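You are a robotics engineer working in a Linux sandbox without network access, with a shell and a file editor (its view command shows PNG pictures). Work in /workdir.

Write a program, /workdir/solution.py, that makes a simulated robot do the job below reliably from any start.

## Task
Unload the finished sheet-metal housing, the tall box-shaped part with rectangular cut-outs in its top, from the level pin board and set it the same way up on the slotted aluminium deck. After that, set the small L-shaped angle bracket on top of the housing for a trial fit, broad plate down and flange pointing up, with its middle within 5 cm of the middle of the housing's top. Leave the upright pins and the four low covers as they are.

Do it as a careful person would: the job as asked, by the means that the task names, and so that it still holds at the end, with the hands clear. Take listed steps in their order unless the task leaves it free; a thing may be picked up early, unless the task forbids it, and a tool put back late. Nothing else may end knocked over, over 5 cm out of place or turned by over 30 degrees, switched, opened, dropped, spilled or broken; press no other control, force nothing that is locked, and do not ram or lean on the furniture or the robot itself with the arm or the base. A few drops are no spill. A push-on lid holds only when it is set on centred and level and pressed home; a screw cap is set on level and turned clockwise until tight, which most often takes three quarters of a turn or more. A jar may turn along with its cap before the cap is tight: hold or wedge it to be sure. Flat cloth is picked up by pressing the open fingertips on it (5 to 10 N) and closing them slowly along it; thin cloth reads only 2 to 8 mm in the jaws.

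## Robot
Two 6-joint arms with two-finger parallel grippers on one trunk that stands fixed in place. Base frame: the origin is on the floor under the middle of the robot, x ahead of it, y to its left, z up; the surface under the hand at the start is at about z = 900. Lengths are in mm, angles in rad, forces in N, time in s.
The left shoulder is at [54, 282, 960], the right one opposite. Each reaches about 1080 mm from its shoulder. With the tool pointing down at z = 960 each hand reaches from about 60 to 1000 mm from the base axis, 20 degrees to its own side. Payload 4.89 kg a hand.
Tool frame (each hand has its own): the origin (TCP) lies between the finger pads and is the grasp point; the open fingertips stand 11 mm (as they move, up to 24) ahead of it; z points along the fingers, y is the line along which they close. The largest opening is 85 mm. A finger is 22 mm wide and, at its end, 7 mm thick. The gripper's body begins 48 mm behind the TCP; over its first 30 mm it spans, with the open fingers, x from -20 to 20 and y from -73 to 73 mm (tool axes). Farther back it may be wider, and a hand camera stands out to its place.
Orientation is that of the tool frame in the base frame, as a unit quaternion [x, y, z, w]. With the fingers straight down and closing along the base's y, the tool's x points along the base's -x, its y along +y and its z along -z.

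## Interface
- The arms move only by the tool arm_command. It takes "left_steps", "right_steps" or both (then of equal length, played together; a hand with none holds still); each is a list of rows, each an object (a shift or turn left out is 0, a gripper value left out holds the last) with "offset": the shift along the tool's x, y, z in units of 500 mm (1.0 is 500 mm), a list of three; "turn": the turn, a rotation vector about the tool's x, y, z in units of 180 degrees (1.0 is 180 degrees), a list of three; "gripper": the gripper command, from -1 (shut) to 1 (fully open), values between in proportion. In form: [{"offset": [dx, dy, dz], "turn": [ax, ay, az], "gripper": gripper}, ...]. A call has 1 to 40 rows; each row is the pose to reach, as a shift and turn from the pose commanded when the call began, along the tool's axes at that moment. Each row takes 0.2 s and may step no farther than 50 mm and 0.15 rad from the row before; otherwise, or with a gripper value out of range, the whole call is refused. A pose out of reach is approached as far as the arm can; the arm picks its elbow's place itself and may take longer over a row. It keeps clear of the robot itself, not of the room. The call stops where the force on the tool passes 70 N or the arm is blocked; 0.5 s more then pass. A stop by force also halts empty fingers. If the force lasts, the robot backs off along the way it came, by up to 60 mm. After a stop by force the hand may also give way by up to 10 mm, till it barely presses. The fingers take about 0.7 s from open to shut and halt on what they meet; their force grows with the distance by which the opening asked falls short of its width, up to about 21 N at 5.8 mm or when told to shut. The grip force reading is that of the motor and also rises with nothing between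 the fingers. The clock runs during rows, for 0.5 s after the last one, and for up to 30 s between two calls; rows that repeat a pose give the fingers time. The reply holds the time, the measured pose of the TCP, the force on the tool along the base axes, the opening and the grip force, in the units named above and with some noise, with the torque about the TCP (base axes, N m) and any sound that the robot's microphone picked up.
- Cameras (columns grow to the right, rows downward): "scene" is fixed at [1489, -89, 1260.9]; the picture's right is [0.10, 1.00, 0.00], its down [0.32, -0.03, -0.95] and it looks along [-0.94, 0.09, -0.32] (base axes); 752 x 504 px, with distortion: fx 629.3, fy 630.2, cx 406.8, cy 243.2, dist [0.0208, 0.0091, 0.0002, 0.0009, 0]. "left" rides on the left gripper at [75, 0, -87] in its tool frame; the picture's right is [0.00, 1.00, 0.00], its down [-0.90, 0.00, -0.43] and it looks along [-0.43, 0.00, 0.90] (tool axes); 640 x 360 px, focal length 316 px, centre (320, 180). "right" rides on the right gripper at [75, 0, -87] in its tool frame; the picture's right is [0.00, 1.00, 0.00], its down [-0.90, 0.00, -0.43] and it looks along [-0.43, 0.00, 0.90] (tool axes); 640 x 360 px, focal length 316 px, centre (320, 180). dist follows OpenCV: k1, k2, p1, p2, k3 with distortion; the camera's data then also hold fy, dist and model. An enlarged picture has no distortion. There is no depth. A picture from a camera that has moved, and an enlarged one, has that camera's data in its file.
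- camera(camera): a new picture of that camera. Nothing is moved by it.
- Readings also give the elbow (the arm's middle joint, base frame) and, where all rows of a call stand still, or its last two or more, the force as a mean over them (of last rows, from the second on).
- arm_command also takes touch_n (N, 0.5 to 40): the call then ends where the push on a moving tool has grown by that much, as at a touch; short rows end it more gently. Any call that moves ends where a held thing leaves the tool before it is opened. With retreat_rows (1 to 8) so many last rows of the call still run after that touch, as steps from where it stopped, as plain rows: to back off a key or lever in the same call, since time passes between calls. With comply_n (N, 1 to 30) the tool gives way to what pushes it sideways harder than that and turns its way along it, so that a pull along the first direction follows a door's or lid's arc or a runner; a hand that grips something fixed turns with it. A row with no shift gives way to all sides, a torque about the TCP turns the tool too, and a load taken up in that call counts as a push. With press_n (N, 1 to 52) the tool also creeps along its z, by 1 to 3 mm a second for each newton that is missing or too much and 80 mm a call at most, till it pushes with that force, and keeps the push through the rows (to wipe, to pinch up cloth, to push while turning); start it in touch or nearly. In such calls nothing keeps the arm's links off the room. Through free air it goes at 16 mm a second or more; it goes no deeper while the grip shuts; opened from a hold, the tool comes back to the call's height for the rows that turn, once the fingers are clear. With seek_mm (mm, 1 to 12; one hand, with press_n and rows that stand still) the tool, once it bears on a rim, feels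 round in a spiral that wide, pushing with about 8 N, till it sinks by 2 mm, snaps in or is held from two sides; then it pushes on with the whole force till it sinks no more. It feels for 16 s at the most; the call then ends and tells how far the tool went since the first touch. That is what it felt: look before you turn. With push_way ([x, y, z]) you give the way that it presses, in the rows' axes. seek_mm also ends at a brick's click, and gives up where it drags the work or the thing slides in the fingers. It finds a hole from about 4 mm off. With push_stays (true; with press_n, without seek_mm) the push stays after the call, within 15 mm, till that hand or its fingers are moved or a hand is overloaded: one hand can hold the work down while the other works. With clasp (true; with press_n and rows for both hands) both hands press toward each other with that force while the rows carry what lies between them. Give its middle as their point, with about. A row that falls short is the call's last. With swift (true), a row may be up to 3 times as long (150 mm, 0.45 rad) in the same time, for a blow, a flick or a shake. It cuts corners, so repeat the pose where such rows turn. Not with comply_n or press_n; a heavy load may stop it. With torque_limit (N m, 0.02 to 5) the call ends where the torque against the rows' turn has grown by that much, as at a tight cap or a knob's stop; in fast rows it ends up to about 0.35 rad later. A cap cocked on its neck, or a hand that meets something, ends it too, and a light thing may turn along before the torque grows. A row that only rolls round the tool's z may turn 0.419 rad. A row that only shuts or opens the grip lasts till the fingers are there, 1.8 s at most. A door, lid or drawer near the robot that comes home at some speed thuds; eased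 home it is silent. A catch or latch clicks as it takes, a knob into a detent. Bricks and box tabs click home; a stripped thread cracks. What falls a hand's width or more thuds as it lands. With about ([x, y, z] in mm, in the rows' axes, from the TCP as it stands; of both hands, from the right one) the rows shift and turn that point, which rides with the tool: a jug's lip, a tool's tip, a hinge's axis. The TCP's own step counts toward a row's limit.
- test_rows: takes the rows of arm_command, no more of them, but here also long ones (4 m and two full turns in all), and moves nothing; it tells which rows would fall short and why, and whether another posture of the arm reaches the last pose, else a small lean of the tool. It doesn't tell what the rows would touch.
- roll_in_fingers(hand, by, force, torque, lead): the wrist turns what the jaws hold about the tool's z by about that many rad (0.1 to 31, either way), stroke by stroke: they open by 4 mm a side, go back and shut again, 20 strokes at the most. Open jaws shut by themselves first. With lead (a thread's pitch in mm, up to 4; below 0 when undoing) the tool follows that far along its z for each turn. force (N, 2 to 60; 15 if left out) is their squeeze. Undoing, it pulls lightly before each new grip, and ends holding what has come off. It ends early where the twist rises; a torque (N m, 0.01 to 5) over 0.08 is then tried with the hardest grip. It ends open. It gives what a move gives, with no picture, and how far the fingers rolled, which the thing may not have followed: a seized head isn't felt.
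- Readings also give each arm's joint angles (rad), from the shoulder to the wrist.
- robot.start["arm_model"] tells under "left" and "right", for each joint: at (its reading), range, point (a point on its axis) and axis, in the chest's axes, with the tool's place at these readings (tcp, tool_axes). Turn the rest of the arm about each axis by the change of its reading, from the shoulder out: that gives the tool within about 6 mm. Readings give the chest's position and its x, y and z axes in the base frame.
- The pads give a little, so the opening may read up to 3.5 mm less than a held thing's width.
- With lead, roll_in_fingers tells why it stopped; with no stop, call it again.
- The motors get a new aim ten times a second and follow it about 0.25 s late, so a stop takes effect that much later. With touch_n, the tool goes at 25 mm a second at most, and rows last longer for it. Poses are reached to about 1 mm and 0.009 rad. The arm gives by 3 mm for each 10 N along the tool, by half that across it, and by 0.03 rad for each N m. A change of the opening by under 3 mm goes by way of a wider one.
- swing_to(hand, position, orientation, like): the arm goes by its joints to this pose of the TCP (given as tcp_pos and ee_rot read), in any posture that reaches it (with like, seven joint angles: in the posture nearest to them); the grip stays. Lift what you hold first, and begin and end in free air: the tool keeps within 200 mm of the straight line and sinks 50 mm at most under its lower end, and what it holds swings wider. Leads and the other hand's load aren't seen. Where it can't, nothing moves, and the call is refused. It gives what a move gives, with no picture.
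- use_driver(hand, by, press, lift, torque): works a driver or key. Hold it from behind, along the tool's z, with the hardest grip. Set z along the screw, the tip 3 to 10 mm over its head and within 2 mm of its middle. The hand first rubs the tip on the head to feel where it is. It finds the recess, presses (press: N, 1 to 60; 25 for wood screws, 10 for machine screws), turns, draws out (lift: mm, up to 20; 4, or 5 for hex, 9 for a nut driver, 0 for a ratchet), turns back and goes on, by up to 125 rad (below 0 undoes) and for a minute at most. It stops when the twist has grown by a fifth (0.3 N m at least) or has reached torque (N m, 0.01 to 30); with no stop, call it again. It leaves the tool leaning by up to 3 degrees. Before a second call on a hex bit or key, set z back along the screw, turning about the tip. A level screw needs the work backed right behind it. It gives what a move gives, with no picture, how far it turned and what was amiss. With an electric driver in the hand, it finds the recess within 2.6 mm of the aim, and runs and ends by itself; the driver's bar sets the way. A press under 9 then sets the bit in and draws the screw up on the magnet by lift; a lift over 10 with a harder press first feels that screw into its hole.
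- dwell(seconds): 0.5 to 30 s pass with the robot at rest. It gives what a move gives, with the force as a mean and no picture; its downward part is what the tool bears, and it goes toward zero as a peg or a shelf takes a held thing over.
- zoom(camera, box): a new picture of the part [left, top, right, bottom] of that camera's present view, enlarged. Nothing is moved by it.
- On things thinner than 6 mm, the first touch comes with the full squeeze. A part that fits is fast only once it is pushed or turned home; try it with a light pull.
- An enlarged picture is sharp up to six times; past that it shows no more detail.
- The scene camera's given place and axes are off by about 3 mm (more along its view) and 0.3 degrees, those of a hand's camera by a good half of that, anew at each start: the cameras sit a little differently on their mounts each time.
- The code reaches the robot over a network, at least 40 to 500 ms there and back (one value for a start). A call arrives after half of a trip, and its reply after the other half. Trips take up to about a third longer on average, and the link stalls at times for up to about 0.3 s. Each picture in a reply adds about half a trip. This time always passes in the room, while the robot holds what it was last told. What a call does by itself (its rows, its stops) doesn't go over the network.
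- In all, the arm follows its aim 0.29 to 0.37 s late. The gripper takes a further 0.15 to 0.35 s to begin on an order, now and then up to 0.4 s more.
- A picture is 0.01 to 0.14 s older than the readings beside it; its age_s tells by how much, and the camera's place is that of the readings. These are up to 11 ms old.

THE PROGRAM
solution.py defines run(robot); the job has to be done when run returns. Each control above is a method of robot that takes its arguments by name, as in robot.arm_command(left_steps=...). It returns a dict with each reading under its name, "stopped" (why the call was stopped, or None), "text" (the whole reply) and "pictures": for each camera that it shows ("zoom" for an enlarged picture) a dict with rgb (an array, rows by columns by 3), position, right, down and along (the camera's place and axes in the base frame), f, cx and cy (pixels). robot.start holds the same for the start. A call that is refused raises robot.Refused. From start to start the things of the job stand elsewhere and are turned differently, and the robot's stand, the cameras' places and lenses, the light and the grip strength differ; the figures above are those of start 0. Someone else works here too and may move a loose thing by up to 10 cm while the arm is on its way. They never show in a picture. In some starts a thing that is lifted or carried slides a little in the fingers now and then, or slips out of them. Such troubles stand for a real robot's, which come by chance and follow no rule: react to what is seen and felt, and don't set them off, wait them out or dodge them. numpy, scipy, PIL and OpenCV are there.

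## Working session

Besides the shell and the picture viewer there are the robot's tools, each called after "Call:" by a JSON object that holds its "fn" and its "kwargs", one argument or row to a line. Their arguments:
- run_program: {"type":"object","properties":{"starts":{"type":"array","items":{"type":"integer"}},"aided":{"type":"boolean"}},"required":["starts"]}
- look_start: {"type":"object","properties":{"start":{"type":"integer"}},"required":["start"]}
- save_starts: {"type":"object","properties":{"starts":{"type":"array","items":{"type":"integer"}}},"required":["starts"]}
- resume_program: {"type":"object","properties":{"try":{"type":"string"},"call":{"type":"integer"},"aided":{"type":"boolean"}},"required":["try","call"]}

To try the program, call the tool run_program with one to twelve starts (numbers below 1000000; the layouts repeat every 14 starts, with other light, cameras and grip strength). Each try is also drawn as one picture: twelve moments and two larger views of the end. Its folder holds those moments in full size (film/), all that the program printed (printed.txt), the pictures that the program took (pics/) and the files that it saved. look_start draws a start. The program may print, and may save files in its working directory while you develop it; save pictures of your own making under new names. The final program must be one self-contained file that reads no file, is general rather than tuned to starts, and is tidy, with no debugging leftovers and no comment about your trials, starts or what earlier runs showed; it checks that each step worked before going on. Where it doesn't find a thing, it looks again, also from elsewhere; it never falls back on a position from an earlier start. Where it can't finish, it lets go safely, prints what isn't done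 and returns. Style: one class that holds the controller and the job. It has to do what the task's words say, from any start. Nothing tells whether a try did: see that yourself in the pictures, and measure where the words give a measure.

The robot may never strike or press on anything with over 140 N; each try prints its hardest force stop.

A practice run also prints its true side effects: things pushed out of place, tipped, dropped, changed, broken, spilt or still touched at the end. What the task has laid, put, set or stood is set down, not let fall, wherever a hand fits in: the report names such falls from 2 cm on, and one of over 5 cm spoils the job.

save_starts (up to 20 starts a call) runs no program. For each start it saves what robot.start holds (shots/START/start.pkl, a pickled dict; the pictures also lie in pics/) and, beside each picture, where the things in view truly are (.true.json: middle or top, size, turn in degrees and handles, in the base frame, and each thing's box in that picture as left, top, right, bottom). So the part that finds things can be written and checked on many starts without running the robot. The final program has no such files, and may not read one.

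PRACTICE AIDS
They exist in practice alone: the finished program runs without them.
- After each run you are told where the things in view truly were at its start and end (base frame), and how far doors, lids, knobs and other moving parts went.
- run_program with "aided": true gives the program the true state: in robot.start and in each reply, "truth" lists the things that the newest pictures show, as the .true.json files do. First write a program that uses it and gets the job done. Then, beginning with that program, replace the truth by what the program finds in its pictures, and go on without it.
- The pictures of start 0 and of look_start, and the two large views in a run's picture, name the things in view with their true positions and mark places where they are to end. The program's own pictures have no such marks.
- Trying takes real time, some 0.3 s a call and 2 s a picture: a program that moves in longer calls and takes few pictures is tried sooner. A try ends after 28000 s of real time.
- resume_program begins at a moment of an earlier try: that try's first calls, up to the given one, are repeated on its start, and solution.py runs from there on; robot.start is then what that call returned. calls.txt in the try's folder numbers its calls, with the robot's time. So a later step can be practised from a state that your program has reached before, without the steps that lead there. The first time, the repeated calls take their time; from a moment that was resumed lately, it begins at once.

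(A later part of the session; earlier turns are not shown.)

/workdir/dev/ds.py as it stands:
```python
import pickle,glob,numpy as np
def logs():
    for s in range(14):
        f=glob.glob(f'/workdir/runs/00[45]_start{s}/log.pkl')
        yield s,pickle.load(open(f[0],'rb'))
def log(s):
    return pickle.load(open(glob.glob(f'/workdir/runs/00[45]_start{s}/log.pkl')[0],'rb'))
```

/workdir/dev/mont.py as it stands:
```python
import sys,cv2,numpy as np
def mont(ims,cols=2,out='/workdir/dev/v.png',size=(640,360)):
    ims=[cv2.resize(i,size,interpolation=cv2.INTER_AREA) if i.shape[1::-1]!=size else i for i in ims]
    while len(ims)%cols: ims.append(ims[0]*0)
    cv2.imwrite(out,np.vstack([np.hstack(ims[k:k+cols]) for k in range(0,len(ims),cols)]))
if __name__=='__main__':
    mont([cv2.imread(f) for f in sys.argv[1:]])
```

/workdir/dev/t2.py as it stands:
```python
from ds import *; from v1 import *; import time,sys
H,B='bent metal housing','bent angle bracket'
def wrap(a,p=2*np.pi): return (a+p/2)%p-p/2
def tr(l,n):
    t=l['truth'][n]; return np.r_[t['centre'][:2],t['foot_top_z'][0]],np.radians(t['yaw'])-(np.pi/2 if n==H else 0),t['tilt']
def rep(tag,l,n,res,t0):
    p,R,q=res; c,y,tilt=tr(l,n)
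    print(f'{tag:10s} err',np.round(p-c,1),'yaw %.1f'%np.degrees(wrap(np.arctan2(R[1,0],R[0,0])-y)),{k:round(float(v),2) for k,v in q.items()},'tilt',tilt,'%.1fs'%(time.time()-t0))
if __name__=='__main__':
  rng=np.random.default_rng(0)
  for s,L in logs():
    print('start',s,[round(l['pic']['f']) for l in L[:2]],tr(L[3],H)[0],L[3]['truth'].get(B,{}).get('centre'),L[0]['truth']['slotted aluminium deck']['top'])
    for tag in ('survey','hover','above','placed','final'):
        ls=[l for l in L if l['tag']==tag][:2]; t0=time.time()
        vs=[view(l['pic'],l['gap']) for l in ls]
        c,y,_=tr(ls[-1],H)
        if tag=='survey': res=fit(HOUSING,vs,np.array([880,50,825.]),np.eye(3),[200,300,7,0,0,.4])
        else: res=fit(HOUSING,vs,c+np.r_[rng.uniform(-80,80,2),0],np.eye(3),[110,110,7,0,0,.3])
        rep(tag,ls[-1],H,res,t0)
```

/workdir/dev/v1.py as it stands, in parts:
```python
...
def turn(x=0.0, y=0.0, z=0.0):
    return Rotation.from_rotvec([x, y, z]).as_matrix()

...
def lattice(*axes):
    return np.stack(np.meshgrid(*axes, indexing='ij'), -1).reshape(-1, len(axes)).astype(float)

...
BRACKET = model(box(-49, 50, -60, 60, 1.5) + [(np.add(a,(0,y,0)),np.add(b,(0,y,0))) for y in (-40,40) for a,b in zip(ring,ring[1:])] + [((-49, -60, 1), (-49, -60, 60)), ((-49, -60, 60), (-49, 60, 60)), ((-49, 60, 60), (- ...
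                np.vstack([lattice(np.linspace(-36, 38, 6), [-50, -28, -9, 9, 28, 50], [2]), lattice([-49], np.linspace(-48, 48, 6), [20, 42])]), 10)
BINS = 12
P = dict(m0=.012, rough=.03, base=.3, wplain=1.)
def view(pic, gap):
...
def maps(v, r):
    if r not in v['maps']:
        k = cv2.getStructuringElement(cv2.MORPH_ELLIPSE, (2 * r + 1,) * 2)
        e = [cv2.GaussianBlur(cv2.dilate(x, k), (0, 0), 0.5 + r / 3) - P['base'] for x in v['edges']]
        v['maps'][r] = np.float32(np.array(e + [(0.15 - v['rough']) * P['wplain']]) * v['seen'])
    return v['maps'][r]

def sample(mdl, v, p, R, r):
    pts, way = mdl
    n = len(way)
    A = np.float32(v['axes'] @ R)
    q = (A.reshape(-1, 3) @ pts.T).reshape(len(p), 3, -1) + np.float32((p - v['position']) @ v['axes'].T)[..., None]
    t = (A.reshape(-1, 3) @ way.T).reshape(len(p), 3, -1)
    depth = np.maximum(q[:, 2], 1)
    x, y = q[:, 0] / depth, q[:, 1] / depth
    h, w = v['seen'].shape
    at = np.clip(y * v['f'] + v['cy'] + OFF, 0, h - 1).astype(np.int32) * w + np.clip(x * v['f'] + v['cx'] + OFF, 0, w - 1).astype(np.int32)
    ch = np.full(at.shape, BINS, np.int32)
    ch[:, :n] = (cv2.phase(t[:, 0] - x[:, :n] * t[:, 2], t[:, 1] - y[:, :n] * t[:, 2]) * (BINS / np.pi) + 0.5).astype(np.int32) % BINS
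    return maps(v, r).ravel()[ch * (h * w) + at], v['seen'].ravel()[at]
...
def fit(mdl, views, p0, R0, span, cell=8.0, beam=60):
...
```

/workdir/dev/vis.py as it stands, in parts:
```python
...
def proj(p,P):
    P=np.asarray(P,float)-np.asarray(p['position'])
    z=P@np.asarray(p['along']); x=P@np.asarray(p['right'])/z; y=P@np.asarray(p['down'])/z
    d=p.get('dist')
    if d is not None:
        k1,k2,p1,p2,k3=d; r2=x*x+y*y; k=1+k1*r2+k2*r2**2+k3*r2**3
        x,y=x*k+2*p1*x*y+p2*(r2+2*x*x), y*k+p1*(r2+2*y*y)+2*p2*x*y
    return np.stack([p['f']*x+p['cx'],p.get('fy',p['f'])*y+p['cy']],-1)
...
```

```bash
cd /workdir/dev; python3 - <<'E'
s=open('v1.py').read()
s=s.replace("np.vstack([lattice(np.linspace(-36, 38, 6), [-50, -28, -9, 9, 28, 50], [2]), lattice([-49], np.linspace(-48, 48, 6), [20, 42])])","lattice(np.linspace(-34, 40, 7), [-51, -29, -15, 0, 15, 29, 51], [2])")
s=s.replace("""        e = [cv2.GaussianBlur(cv2.dilate(x, k), (0, 0), 0.5 + r / 3) - P['base'] for x in v['edges']]
        v['maps'][r] = np.float32(np.array(e + [(0.15 - v['rough']) * P['wplain']]) * v['seen'])""",
"""        e = [cv2.GaussianBlur(cv2.dilate(x, k), (0, 0), 0.5 + r / 3) for x in v['edges']]
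        e = [x - P['base'] - P['ch'] * cv2.blur(x, (81, 81)) for x in e]
        v['maps'][r] = np.float32(np.where(v['seen'], np.array(e + [(0.15 - v['rough']) * P['wplain']]), P['hid']))""")
s=s.replace("base=.3, wplain=1.","base=.2, wplain=1., ch=.7, hid=-.05").replace("beam=60","beam=240")
open('v1.py','w').write(s)
E
cat > t3.py <<'E'
from t2 import *
import v1
for a in sys.argv[1:]:
    k,x=a.split('='); v1.P[k]=float(x)
rng=np.random.default_rng(0)
def visf(l,c,y):
    v=view(l['pic'],l['gap']); return sample(BRACKET,v,c[None],turn(z=y)[None],1)[1][:,:len(BRACKET[1])].mean()
for s,L in logs():
    dx=L[0]['truth']['slotted aluminium deck']['top'][0]
    for tag,hand in (('survey','right'),('deck','left'),('deck','right'),('bracket','right'),('bhover','right'),('babove','right'),('set','right'),('final','')):
        ls=[l for l in L if l['tag']==tag and hand in l['hand']][:1 if hand else 2]; t0=time.time()
        if not ls or (s in(2,) and tag not in('survey','deck')): continue
        vs=[view(l['pic'],l['gap']) for l in ls]
        l=ls[-1]
        if B not in l['truth']: l=L[3]
        c,y,_=tr(l,B)
        if tag in('survey','deck'): res=fit(BRACKET,vs,np.array([dx,vs[0]['position'][1],900.]),np.eye(3),[230,400,0,0,0,np.pi])
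        else: res=fit(BRACKET,vs,c+np.r_[rng.uniform(-80,80,2),0],np.eye(3),[120,120,7,0,0,np.pi])
        p,R,q=res
        ok=np.linalg.norm((p-c)[:2])<5.5 and abs(wrap(np.arctan2(R[1,0],R[0,0])-y))<.05
        print('OK ' if ok else 'BAD',s,'truevis %.2f'%visf(ls[-1],c,y),end=' ');rep(tag+hand[:1],l,B,res,t0)
E
python3 t3.py | sed "s/'//g" > o.txt; grep BAD o.txt | cut -c1-150; echo; grep OK o.txt | sort -t: -k2 -n | head -20
```

```text
BAD 0 truevis 0.00 surveyr    err [232.  321.4   0. ] yaw -52.1 {q: 0.34, e: 0.61, pl: -2.45, vis: 0.45} tilt 0 0.9s
BAD 0 truevis 0.41 deckl      err [-65.5 777.    0. ] yaw 128.0 {q: 0.03, e: 0.44, pl: -2.45, vis: 0.15} tilt 0 0.8s
BAD 0 truevis 0.75 babover    err [-2.9 -5.5  0.5] yaw -0.1 {q: 0.32, e: 0.7, pl: 0.08, vis: 0.75} tilt 0 0.4s
BAD 1 truevis 0.00 surveyr    err [137.5 403.    0. ] yaw -2.9 {q: 0.32, e: 0.59, pl: -2.45, vis: 0.45} tilt 0 0.8s
BAD 1 truevis 0.14 deckl      err [-159.5  836.     0. ] yaw 176.5 {q: 0.01, e: 0.42, pl: -2.45, vis: 0.15} tilt 0 0.9s
BAD 2 truevis 0.00 surveyr    err [155.5  47.5   0. ] yaw 31.0 {q: 0.07, e: 0.48, pl: -2.45, vis: 0.15} tilt 0 0.9s
BAD 3 truevis 0.00 surveyr    err [ 51. 575.   0.] yaw 21.6 {q: 0.27, e: 0.53, pl: -2.45, vis: 0.46} tilt 0 0.9s
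BAD 3 truevis 0.00 deckl      err [-117.   349.6    0. ] yaw -159.0 {q: 0.01, e: 0.42, pl: -2.45, vis: 0.15} tilt 0 0.9s
BAD 4 truevis 0.00 surveyr    err [88.  17.1  0. ] yaw 9.5 {q: 0.1, e: 0.33, pl: 0.02, vis: 0.55} tilt 0 1.0s
BAD 4 truevis 0.17 deckl      err [-291.5  796.6    0. ] yaw -170.0 {q: 0.02, e: 0.42, pl: -2.45, vis: 0.15} tilt 0 1.1s
BAD 4 truevis 0.00 bracketr   err [ 63.2 105.7   1. ] yaw 10.6 {q: 0.03, e: 0.36, pl: -1.03, vis: 0.21} tilt 0 0.4s
BAD 5 truevis 0.62 surveyr    err [ -45.  -146.7    0. ] yaw 32.1 {q: 0.27, e: 0.53, pl: -2.45, vis: 0.47} tilt 0 1.0s
BAD 5 truevis 0.69 deckl      err [-294.   321.3    0. ] yaw -148.0 {q: 0.03, e: 0.44, pl: -2.45, vis: 0.15} tilt 0 1.2s
BAD 6 truevis 0.00 surveyr    err [167.5  56.7   0. ] yaw -169.6 {q: 0.15, e: 0.39, pl: 0.02, vis: 0.53} tilt 0 0.9s
BAD 6 truevis 0.00 deckl      err [-212.   524.6    0. ] yaw 11.0 {q: -0.0, e: 0.4, pl: -2.45, vis: 0.15} tilt 0 1.0s
BAD 6 truevis 0.00 setr       err [-135.4  -80.1   -7.5] yaw -169.5 {q: -6.45, e: -3.8, pl: -2.45, vis: 0.0} tilt 0 0.5s
BAD 7 truevis 0.00 surveyr    err [ 223.5 -152.1    0. ] yaw -82.9 {q: 0.29, e: 0.56, pl: -2.45, vis: 0.45} tilt 0 0.9s
BAD 7 truevis 0.56 deckl      err [-63.5 110.6   0. ] yaw 97.5 {q: 0.05, e: 0.43, pl: -2.45, vis: 0.17} tilt 0 1.0s
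BAD 8 truevis 0.00 surveyr    err [269.  185.6   0. ] yaw 68.5 {q: 0.08, e: 0.38, pl: -0.09, vis: 1.0} tilt 0 0.7s
BAD 9 truevis 0.00 surveyr    err [270.5 464.8   0. ] yaw -6.0 {q: 0.08, e: 0.38, pl: -0.09, vis: 1.0} tilt 0 0.9s
BAD 9 truevis 0.00 deckl      err [-119.5  592.1    0. ] yaw -6.0 {q: 0.03, e: 0.43, pl: -2.45, vis: 0.15} tilt 0 1.0s
BAD 10 truevis 0.38 surveyr    err [ 10.  577.2   0. ] yaw 110.4 {q: 0.14, e: 0.4, pl: 0.02, vis: 0.39} tilt 0 1.0s
BAD 10 truevis 0.00 deckl      err [-366.5  800.2    0. ] yaw -69.0 {q: 0.02, e: 0.42, pl: -2.45, vis: 0.15} tilt 0 1.0s
BAD 10 truevis 0.00 bracketr   err [-12.6 190.4  -3. ] yaw -69.5 {q: 0.09, e: 0.32, pl: 0.01, vis: 0.53} tilt 0 0.5s
BAD 11 truevis 0.60 babover    err [-8.9 13.2  7.5] yaw 1.1 {q: 0.2, e: 0.54, pl: 0.03, vis: 0.64} tilt 0 0.6s
BAD 12 truevis 0.00 surveyr    err [289.5 340.6   0. ] yaw -97.1 {q: 0.28, e: 0.55, pl: -2.45, vis: 0.45} tilt 0 1.1s
BAD 12 truevis 0.01 deckl      err [  1.  119.5   0. ] yaw 83.0 {q: 0.02, e: 0.39, pl: -2.45, vis: 0.17} tilt 0 1.3s
BAD 13 truevis 0.06 surveyr    err [  4.5 311.    0. ] yaw 171.9 {q: 0.34, e: 0.61, pl: -2.45, vis: 0.45} tilt 0 1.1s
BAD 13 truevis 0.44 deckl      err [-290.5   99.4    0. ] yaw -7.5 {q: 0.0, e: 0.41, pl: -2.45, vis: 0.15} tilt 0 1.2s

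OK  8 truevis 1.00 final      err [-2.7 -0.9  0. ] yaw -0.3 {q: 0.13, e: 0.4, pl: 0.01, vis: 1.0} tilt 0 0.7s
OK  6 truevis 0.39 final      err [-5.1  0.3  1.5] yaw -0.9 {q: 0.15, e: 0.49, pl: -0.09, vis: 0.9} tilt 0 0.7s
OK  3 truevis 1.00 final      err [-0.3  4.1  0.5] yaw -0.6 {q: 0.16, e: 0.49, pl: -0.07, vis: 1.0} tilt 0 0.7s
OK  3 truevis 1.00 deckr      err [-2.   1.9  0. ] yaw 1.0 {q: 0.17, e: 0.57, pl: -0.14, vis: 1.0} tilt 0 0.8s
OK  12 truevis 0.66 deckr      err [ 1.  -3.2  0. ] yaw 0.0 {q: 0.18, e: 0.53, pl: -0.02, vis: 0.68} tilt 0 1.3s
OK  6 truevis 0.29 bracketr   err [ 0.4 -0.7 -1.5] yaw 0.2 {q: 0.18, e: 0.49, pl: 0.0, vis: 0.29} tilt 0 0.5s
OK  7 truevis 1.00 final      err [-0.1 -0.6  1.5] yaw 0.5 {q: 0.21, e: 0.57, pl: -0.04, vis: 1.0} tilt 0 0.7s
OK  1 truevis 1.00 deckr      err [-0.5 -1.1  0. ] yaw 0.8 {q: 0.22, e: 0.61, pl: -0.08, vis: 1.0} tilt 0 0.8s
OK  11 truevis 1.00 deckl      err [-2.   1.4  0. ] yaw 0.9 {q: 0.22, e: 0.57, pl: -0.02, vis: 1.0} tilt 0 1.0s
OK  4 truevis 1.00 deckr      err [-0.5 -1.7  0. ] yaw -0.8 {q: 0.23, e: 0.62, pl: -0.08, vis: 1.0} tilt 0 1.1s
OK  8 truevis 0.90 deckl      err [-2.  -1.3  0. ] yaw -0.4 {q: 0.23, e: 0.6, pl: -0.01, vis: 0.89} tilt 0 0.8s
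OK  10 truevis 1.00 deckr      err [-4.5 -1.2  0. ] yaw -0.0 {q: 0.24, e: 0.54, pl: 0.08, vis: 1.0} tilt 0 1.0s
OK  12 truevis 1.00 final      err [ 0.1 -2.8 -1.5] yaw 0.0 {q: 0.24, e: 0.55, pl: 0.06, vis: 1.0} tilt 0 1.0s
OK  13 truevis 1.00 deckr      err [ 0.5 -2.3  0. ] yaw -0.5 {q: 0.24, e: 0.59, pl: -0.01, vis: 1.0} tilt 0 1.1s
OK  5 truevis 1.00 final      err [-0.1  1.7 -2.5] yaw -0.0 {q: 0.24, e: 0.58, pl: 0.02, vis: 1.0} tilt 0 0.8s
OK  6 truevis 1.00 deckr      err [-2.  -1.1  0. ] yaw 0.2 {q: 0.24, e: 0.53, pl: 0.1, vis: 1.0} tilt 0 1.0s
OK  9 truevis 1.00 final      err [ 0.9 -0.9 -2. ] yaw -0.0 {q: 0.24, e: 0.57, pl: 0.03, vis: 1.0} tilt 0 0.9s
OK  7 truevis 1.00 deckr      err [-1.5 -2.   0. ] yaw 0.0 {q: 0.25, e: 0.62, pl: -0.02, vis: 1.0} tilt 0 1.1s
OK  11 truevis 1.00 final      err [-1.5 -0.9  1. ] yaw -0.5 {q: 0.26, e: 0.58, pl: 0.07, vis: 1.0} tilt 0 0.8s
OK  13 truevis 0.88 final      err [ 0.4 -2.4  4. ] yaw -0.0 {q: 0.26, e: 0.62, pl: 0.03, vis: 0.86} tilt 0 1.0s
```

```bash
cd /workdir/dev; python3 - <<'E'
from t2 import *
from mont import mont
for s,L in logs():
    print(s,[(l['tag'][:3],l['truth'][B]['centre'][:2],l['truth'][B]['yaw']) for l in L if l['tag'] in('bracket','bhover','babove','bdown')])
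ims=[]
def draw(l,res,m=BRACKET):
    from vis import proj
    im=np.ascontiguousarray(l['pic']['rgb'][...,::-1]); p,R,_=res
    for u in proj(l['pic'],m[0]@R.T+p): cv2.circle(im,tuple(int(round(x)) for x in u),1,(0,255,0),-1)
    return im
for s,tag,h in [(0,'babove','right'),(11,'babove','right'),(8,'final','right'),(8,'final','left'),(3,'final','right'),(3,'deck','right')]:
    l=[l for l in log(s) if l['tag']==tag and l['hand']==h][0]; c,y,_=tr(l,B)
    ims.append(draw(l,(c,turn(z=y),0)))
mont(ims)
E
```

```text
0 [('bra', [351.0, -201.0], -128.0), ('bho', [351.0, -201.0], -128.0), ('bab', [380.0, -154.0], -127.0), ('bdo', [389.0, -140.0], -127.0)]
1 [('bra', [444.0, -308.0], -177.0), ('bho', [444.0, -308.0], -177.0), ('bab', [444.0, -308.0], -177.0), ('bdo', [444.0, -308.0], -177.0)]
2 [('bra', [426.0, -169.0], -31.0), ('bho', [425.0, -171.0], -31.0), ('bab', [421.0, -194.0], -27.0), ('bdo', [421.0, -195.0], -26.0)]
3 [('bra', [537.0, -439.0], 159.0), ('bho', [537.0, -439.0], 159.0), ('bab', [537.0, -439.0], 159.0), ('bdo', [537.0, -439.0], 159.0)]
4 [('bra', [527.0, -327.0], 170.0), ('bho', [527.0, -327.0], 170.0), ('bab', [527.0, -327.0], 170.0), ('bdo', [527.0, -327.0], 170.0)]
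5 [('bra', [631.0, -233.0], 148.0), ('bho', [631.0, -233.0], 148.0), ('bab', [631.0, -233.0], 148.0), ('bdo', [631.0, -233.0], 148.0)]
6 [('bra', [445.0, -406.0], -11.0), ('bho', [445.0, -406.0], -11.0), ('bab', [445.0, -406.0], -11.0), ('bdo', [445.0, -406.0], -11.0), ('bho', [445.0, -406.0], -11.0), ('bab', [445.0, -406.0], -11.0), ('bdo', [445.0, -406.0], -11.0), ('bho', [445.0, -406.0], -11.0), ('bab', [445.0, -406.0], -11.0), ('bdo', [445.0, -406.0], -11.0)]
7 [('bra', [359.0, -185.0], -97.0), ('bho', [359.0, -185.0], -97.0), ('bab', [359.0, -185.0], -97.0), ('bdo', [359.0, -185.0], -97.0)]
8 [('bra', [412.0, -82.0], -48.0), ('bho', [412.0, -82.0], -48.0), ('bab', [412.0, -82.0], -48.0), ('bdo', [412.0, -82.0], -48.0)]
9 [('bra', [407.0, -407.0], 6.0), ('bho', [407.0, -407.0], 6.0), ('bab', [407.0, -407.0], 6.0), ('bdo', [407.0, -407.0], 6.0)]
10 [('bra', [604.0, -389.0], 69.0), ('bho', [604.0, -389.0], 69.0), ('bab', [604.0, -389.0], 69.0), ('bdo', [604.0, -389.0], 69.0)]
11 [('bra', [660.0, -124.0], -30.0), ('bho', [660.0, -124.0], -30.0), ('bab', [692.0, -204.0], -28.0), ('bdo', [692.0, -204.0], -28.0)]
12 [('bra', [291.0, -293.0], -83.0), ('bho', [291.0, -293.0], -83.0), ('bab', [291.0, -293.0], -83.0), ('bdo', [291.0, -293.0], -83.0)]
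13 [('bra', [578.0, -275.0], 8.0), ('bho', [578.0, -275.0], 8.0), ('bab', [578.0, -275.0], 8.0), ('bdo', [578.0, -275.0], 8.0)]
```

View /workdir/dev/v.png

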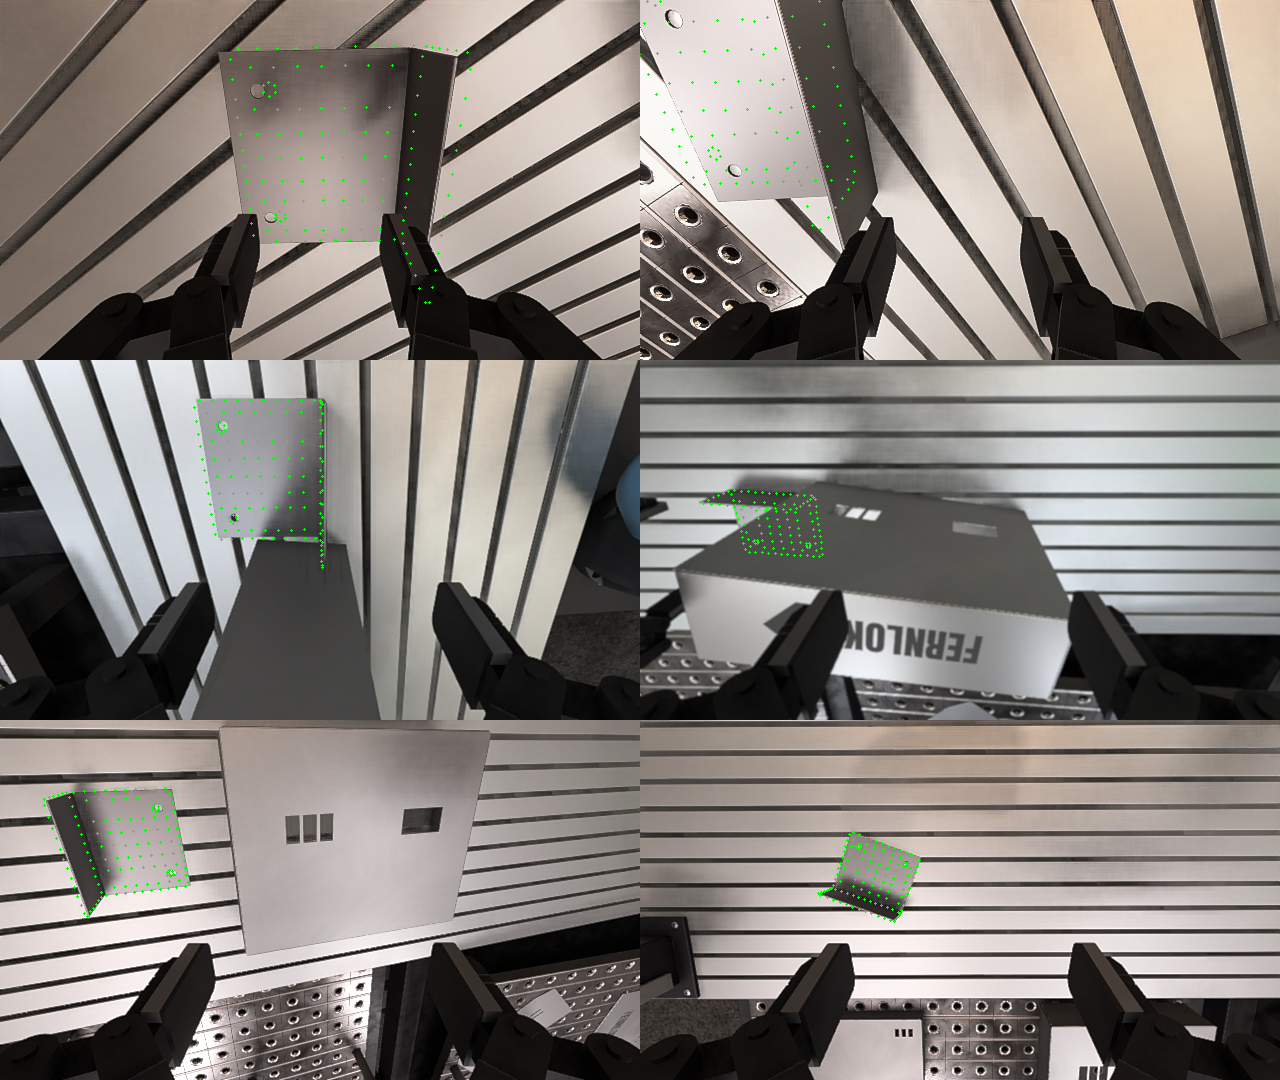

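```bash
cd /workdir/dev; cat > t4.py <<'E'
from t2 import *
def deck_edge(v,z):
    x=np.arange(v['position'][0]-60,v['position'][0]+400); y=v['position'][1]+np.arange(-120,120,2.)
    q=(lattice(x,y,[z])-v['position'])@v['axes'].T
    uv=np.float32(q[:,:2]/q[:,2:]*v['f']+[v['cx'],v['cy']]).reshape(len(x),len(y),2)
    g=cv2.remap(v['rgb'].mean(2).astype(np.float32),uv,None,cv2.INTER_LINEAR)
    return x,np.percentile(g,10,axis=1)
import matplotlib; 
E
python3 -c "import matplotlib" ; cat > t4.py <<'E'
from t2 import *
from scipy.ndimage import grey_closing
def prof(v,z):
    x=np.arange(v['position'][0]-60,v['position'][0]+300); y=v['position'][1]+np.arange(-120,120,2.)
    q=(lattice(x,y,[z])-v['position'])@v['axes'].T
    uv=np.float32(q[:,:2]/q[:,2:]*v['f']+[v['cx']-.0,v['cy']-.0]).reshape(len(x),len(y),2)
    g=cv2.remap(v['rgb'].mean(2).astype(np.float32),uv,None,cv2.INTER_LINEAR)
    return x,g
ims=[]
for s,L in logs():
    dx=L[0]['truth']['slotted aluminium deck']['top'][0]
    row=[]
    for l in L[:2]:
        v=view(l['pic'],l['gap']); x,g=prof(v,900)
        b=np.percentile(g,15,axis=1)
        im=np.zeros((130,len(x),3),np.uint8); im[:120]=np.uint8(g.T)[...,None]
        cv2.polylines(im,[np.int32(np.c_[np.arange(len(x)),129-b/2])],False,(0,255,0))
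        cv2.line(im,(int(dx+250-x[0]),100),(int(dx+250-x[0]),130),(0,0,255))
        ims.append(im)
from mont import mont
mont(ims,cols=4,size=(360,130))
for s,L in logs():
    for l in L:
        if l['tag'] in('bdown',): c0,y0,_=tr(l,B); p,R=l['tool']; rel=(R.T@(c0-p),R.T@turn(z=y0))
        if l['tag'] in('held','held_over'):
            p,R=l['tool']; v=view(l['pic'],l['gap']); t0=time.time()
            p0,R0=p+R@rel[0],R@rel[1]
            pf,Rf,q=fit(BRACKET,[v],p0,R0,[0,40,30,.6,0,0],cell=4.)
            t=l['truth'][B]
            print(s,l['tag'],'gap',l['gap'],'shift',np.round(R0.T@(pf-p0),1),'rot',np.round(np.degrees(Rotation.from_matrix(R0.T@Rf).as_rotvec()[0]),1),'err',np.round(pf+Rf@[0,0,30]-t['centre'],1),'true tilt',t['tilt'],{k:round(float(v),2) for k,v in q.items()})
E
python3 t4.py
```

```text
0 held gap 2.0 shift [ 0.  -0.  -0.5] rot 0.0 err [-0.1 -0.6 -0.7] true tilt 0 {'q': 0.26, 'e': 0.63, 'pl': 0.06, 'vis': 0.59}
0 held gap 2.0 shift [-0.   0.5 -0.5] rot 0.0 err [ 0.1 -1.1 -0.4] true tilt 0 {'q': 0.25, 'e': 0.58, 'pl': 0.1, 'vis': 0.59}
0 held_over gap 2.0 shift [-0.  -0.  -0.5] rot 0.0 err [-0.2 -0.7 -0.3] true tilt 1 {'q': 0.3, 'e': 0.66, 'pl': 0.1, 'vis': 0.59}
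1 held gap 2.0 shift [-0.  -0.5 -1. ] rot 0.0 err [ 0.3 -0.  -1. ] true tilt 0 {'q': 0.27, 'e': 0.61, 'pl': 0.09, 'vis': 0.59}
1 held gap 2.0 shift [-0.  -0.5 -0.5] rot 0.0 err [ 0.3  0.2 -1.3] true tilt 0 {'q': 0.28, 'e': 0.62, 'pl': 0.1, 'vis': 0.59}
1 held_over gap 2.0 shift [ 0.  -0.5 -0.5] rot 0.0 err [ 1.   0.7 -0.7] true tilt 0 {'q': 0.28, 'e': 0.63, 'pl': 0.09, 'vis': 0.57}
2 held gap 1.9 shift [ -0.  -28.5 -23. ] rot -33.4 err [ 40.8 -11.3 -20.3] true tilt 9 {'q': -0.01, 'e': 0.15, 'pl': 0.04, 'vis': 0.76}
2 held gap 10.0 shift [ -0. -15.  19.] rot -1.6 err [66.8  5.3 19.7] true tilt 11 {'q': -0.06, 'e': 0.09, 'pl': -0.03, 'vis': 0.38}
2 held_over gap 2.5 shift [-0.  -5.  16.5] rot -33.9 err [43.1 33.4 17.3] true tilt 9 {'q': 0.02, 'e': 0.13, 'pl': 0.14, 'vis': 0.69}
3 held gap 2.0 shift [-0.  -0.5 -2. ] rot -0.5 err [ 0.4 -0.4 -2.1] true tilt 0 {'q': 0.21, 'e': 0.53, 'pl': 0.07, 'vis': 0.56}
3 held gap 2.0 shift [  0.    6.  -16.5] rot 0.0 err [-0.5  0.  -1.6] true tilt 0 {'q': 0.27, 'e': 0.61, 'pl': 0.12, 'vis': 0.64}
3 held_over gap 0.0 shift [ -0.  -17.5   3.5] rot 27.5 err [ 36.1 256.1  98.9] true tilt 0 {'q': -0.01, 'e': 0.06, 'pl': 0.11, 'vis': 0.39}
4 held gap 1.9 shift [ 0.   0.5 -1. ] rot 0.0 err [ 0.   0.6 -0.6] true tilt 0 {'q': 0.28, 'e': 0.62, 'pl': 0.1, 'vis': 0.57}
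4 held gap 1.9 shift [ 0.   0.5 -1.5] rot 1.6 err [ 1.  -0.1 -1.2] true tilt 1 {'q': 0.26, 'e': 0.58, 'pl': 0.11, 'vis': 0.59}
4 held_over gap 1.9 shift [-0.   0.5 -1. ] rot 0.0 err [-0.1 -0.1 -0.6] true tilt 1 {'q': 0.27, 'e': 0.6, 'pl': 0.11, 'vis': 0.57}
5 held gap 2.2 shift [ 0.   0.5 -2.5] rot -0.5 err [-0.1  0.  -2. ] true tilt 0 {'q': 0.22, 'e': 0.53, 'pl': 0.09, 'vis': 0.59}
5 held gap 2.2 shift [-0.   1.5 -3. ] rot 1.1 err [-0.5  0.2 -2.9] true tilt 0 {'q': 0.3, 'e': 0.65, 'pl': 0.12, 'vis': 0.59}
5 held_over gap 2.2 shift [-0.   1.5 -5. ] rot -0.5 err [-1.   0.3 -1.7] true tilt 0 {'q': 0.32, 'e': 0.7, 'pl': 0.11, 'vis': 0.59}
6 held gap 0.1 shift [ -0.  -3. -11.] rot 0.5 err [-0.2 -2.7  3.7] true tilt 0 {'q': 0.33, 'e': 0.66, 'pl': 0.13, 'vis': 0.93}
6 held gap 0.1 shift [ -0.  -11.    4.5] rot -10.8 err [-1.4  1.9 18.2] true tilt 0 {'q': 0.25, 'e': 0.55, 'pl': 0.11, 'vis': 0.93}
6 held gap 0.0 shift [ -0.  -3. -12.] rot 1.1 err [-0.5 -2.9  4.2] true tilt 0 {'q': 0.34, 'e': 0.68, 'pl': 0.13, 'vis': 0.89}
6 held gap 0.0 shift [ -0. -11.   4.] rot -15.6 err [-0.1  3.2 18.8] true tilt 0 {'q': 0.24, 'e': 0.53, 'pl': 0.11, 'vis': 0.9}
6 held gap 0.0 shift [  0.   -2.5 -13. ] rot 1.1 err [ 0.5 -2.8  2.6] true tilt 0 {'q': 0.34, 'e': 0.68, 'pl': 0.13, 'vis': 0.93}
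6 held gap 0.0 shift [ -0.  -6. -10.] rot 0.5 err [-0.3 -2.3  4.4] true tilt 0 {'q': 0.34, 'e': 0.67, 'pl': 0.13, 'vis': 0.93}
7 held gap 1.9 shift [ 0. -1.  1.] rot -0.5 err [-0.4  2.   1.2] true tilt 0 {'q': 0.16, 'e': 0.44, 'pl': 0.07, 'vis': 0.56}
7 held gap 1.9 shift [-0.  -0.5  0.5] rot 0.0 err [ 1.7 -0.   0.5] true tilt 0 {'q': 0.18, 'e': 0.45, 'pl': 0.08, 'vis': 0.56}
7 held_over gap 1.9 shift [-0.  -0.5  0.5] rot 0.0 err [1.3 0.8 0.7] true tilt 0 {'q': 0.19, 'e': 0.47, 'pl': 0.09, 'vis': 0.56}
8 held gap 2.3 shift [ 0.  -1.5 -3. ] rot 0.0 err [-1.4 -1.1 -3.1] true tilt 1 {'q': 0.32, 'e': 0.7, 'pl': 0.11, 'vis': 0.57}
8 held gap 2.3 shift [  0.  -15.  -17.5] rot 0.5 err [-0.1 -2.9 -2. ] true tilt 0 {'q': 0.32, 'e': 0.68, 'pl': 0.12, 'vis': 0.71}
8 held_over gap 2.3 shift [  0.  -16.5 -17. ] rot -1.1 err [-0.4 -2.8 -1.9] true tilt 2 {'q': 0.2, 'e': 0.52, 'pl': 0.05, 'vis': 0.71}
9 held gap 1.9 shift [-0.   0.5 -0. ] rot -0.5 err [ 0.3  0.6 -0.2] true tilt 0 {'q': 0.25, 'e': 0.58, 'pl': 0.09, 'vis': 0.59}
9 held gap 1.9 shift [-0.   0.  -8.5] rot 0.5 err [ 0.   0.7 -2.4] true tilt 0 {'q': 0.31, 'e': 0.67, 'pl': 0.12, 'vis': 0.6}
9 held_over gap 1.9 shift [ 0.  -0.  -7.5] rot 0.0 err [-0.3  0.4 -1.3] true tilt 0 {'q': 0.31, 'e': 0.66, 'pl': 0.12, 'vis': 0.6}
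10 held gap 2.1 shift [ 0.   0.5 -3.5] rot 0.5 err [ 0.2  0.2 -3.8] true tilt 0 {'q': 0.3, 'e': 0.66, 'pl': 0.1, 'vis': 0.59}
10 held gap 2.1 shift [-0.   0.5 -4.5] rot 1.6 err [ 0.7  1.2 -4.8] true tilt 0 {'q': 0.3, 'e': 0.66, 'pl': 0.11, 'vis': 0.59}
10 held_over gap 2.1 shift [ 0.   1.  -3.5] rot 0.5 err [ 0.1  0.5 -3.6] true tilt 0 {'q': 0.32, 'e': 0.68, 'pl': 0.11, 'vis': 0.59}
11 held gap 2.1 shift [-0. -2.  5.] rot 0.0 err [-0.6 -1.7  5.6] true tilt 0 {'q': 0.24, 'e': 0.55, 'pl': 0.1, 'vis': 0.56}
11 held gap 2.1 shift [-0.  -2.5  5. ] rot 0.5 err [ 1.2 -2.2  5.5] true tilt 0 {'q': 0.22, 'e': 0.52, 'pl': 0.1, 'vis': 0.56}
11 held_over gap 2.1 shift [ 0.  -2.   4.5] rot 0.5 err [ 0.6 -1.4  5. ] true tilt 0 {'q': 0.22, 'e': 0.53, 'pl': 0.09, 'vis': 0.56}
12 held gap 1.8 shift [0.  0.5 1. ] rot 0.5 err [0.7 0.4 1.2] true tilt 0 {'q': 0.25, 'e': 0.59, 'pl': 0.07, 'vis': 0.56}
12 held gap 1.8 shift [-0.   0.   0.5] rot 0.5 err [-0.7  0.7  1. ] true tilt 0 {'q': 0.26, 'e': 0.6, 'pl': 0.1, 'vis': 0.57}
12 held_over gap 1.8 shift [0.  0.5 1.5] rot 0.5 err [-0.4  1.6  1.8] true tilt 0 {'q': 0.25, 'e': 0.59, 'pl': 0.08, 'vis': 0.56}
13 held gap 1.8 shift [-0.  -1.5  0.5] rot -0.5 err [-0.2 -2.   0.6] true tilt 0 {'q': 0.23, 'e': 0.55, 'pl': 0.08, 'vis': 0.53}
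13 held gap 1.8 shift [ 0.  -0.5  0. ] rot -0.5 err [ 1.2 -1.1  0.2] true tilt 0 {'q': 0.32, 'e': 0.7, 'pl': 0.11, 'vis': 0.55}
13 held_over gap 1.8 shift [ 0.  -0.  -1.5] rot 0.0 err [ 0.8 -0.1 -1.5] true tilt 0 {'q': 0.29, 'e': 0.63, 'pl': 0.11, 'vis': 0.56}Traceback (most recent call last):
  File "<string>", line 1, in <module>
    import matplotlib
ModuleNotFoundError: No module named 'matplotlib'
```

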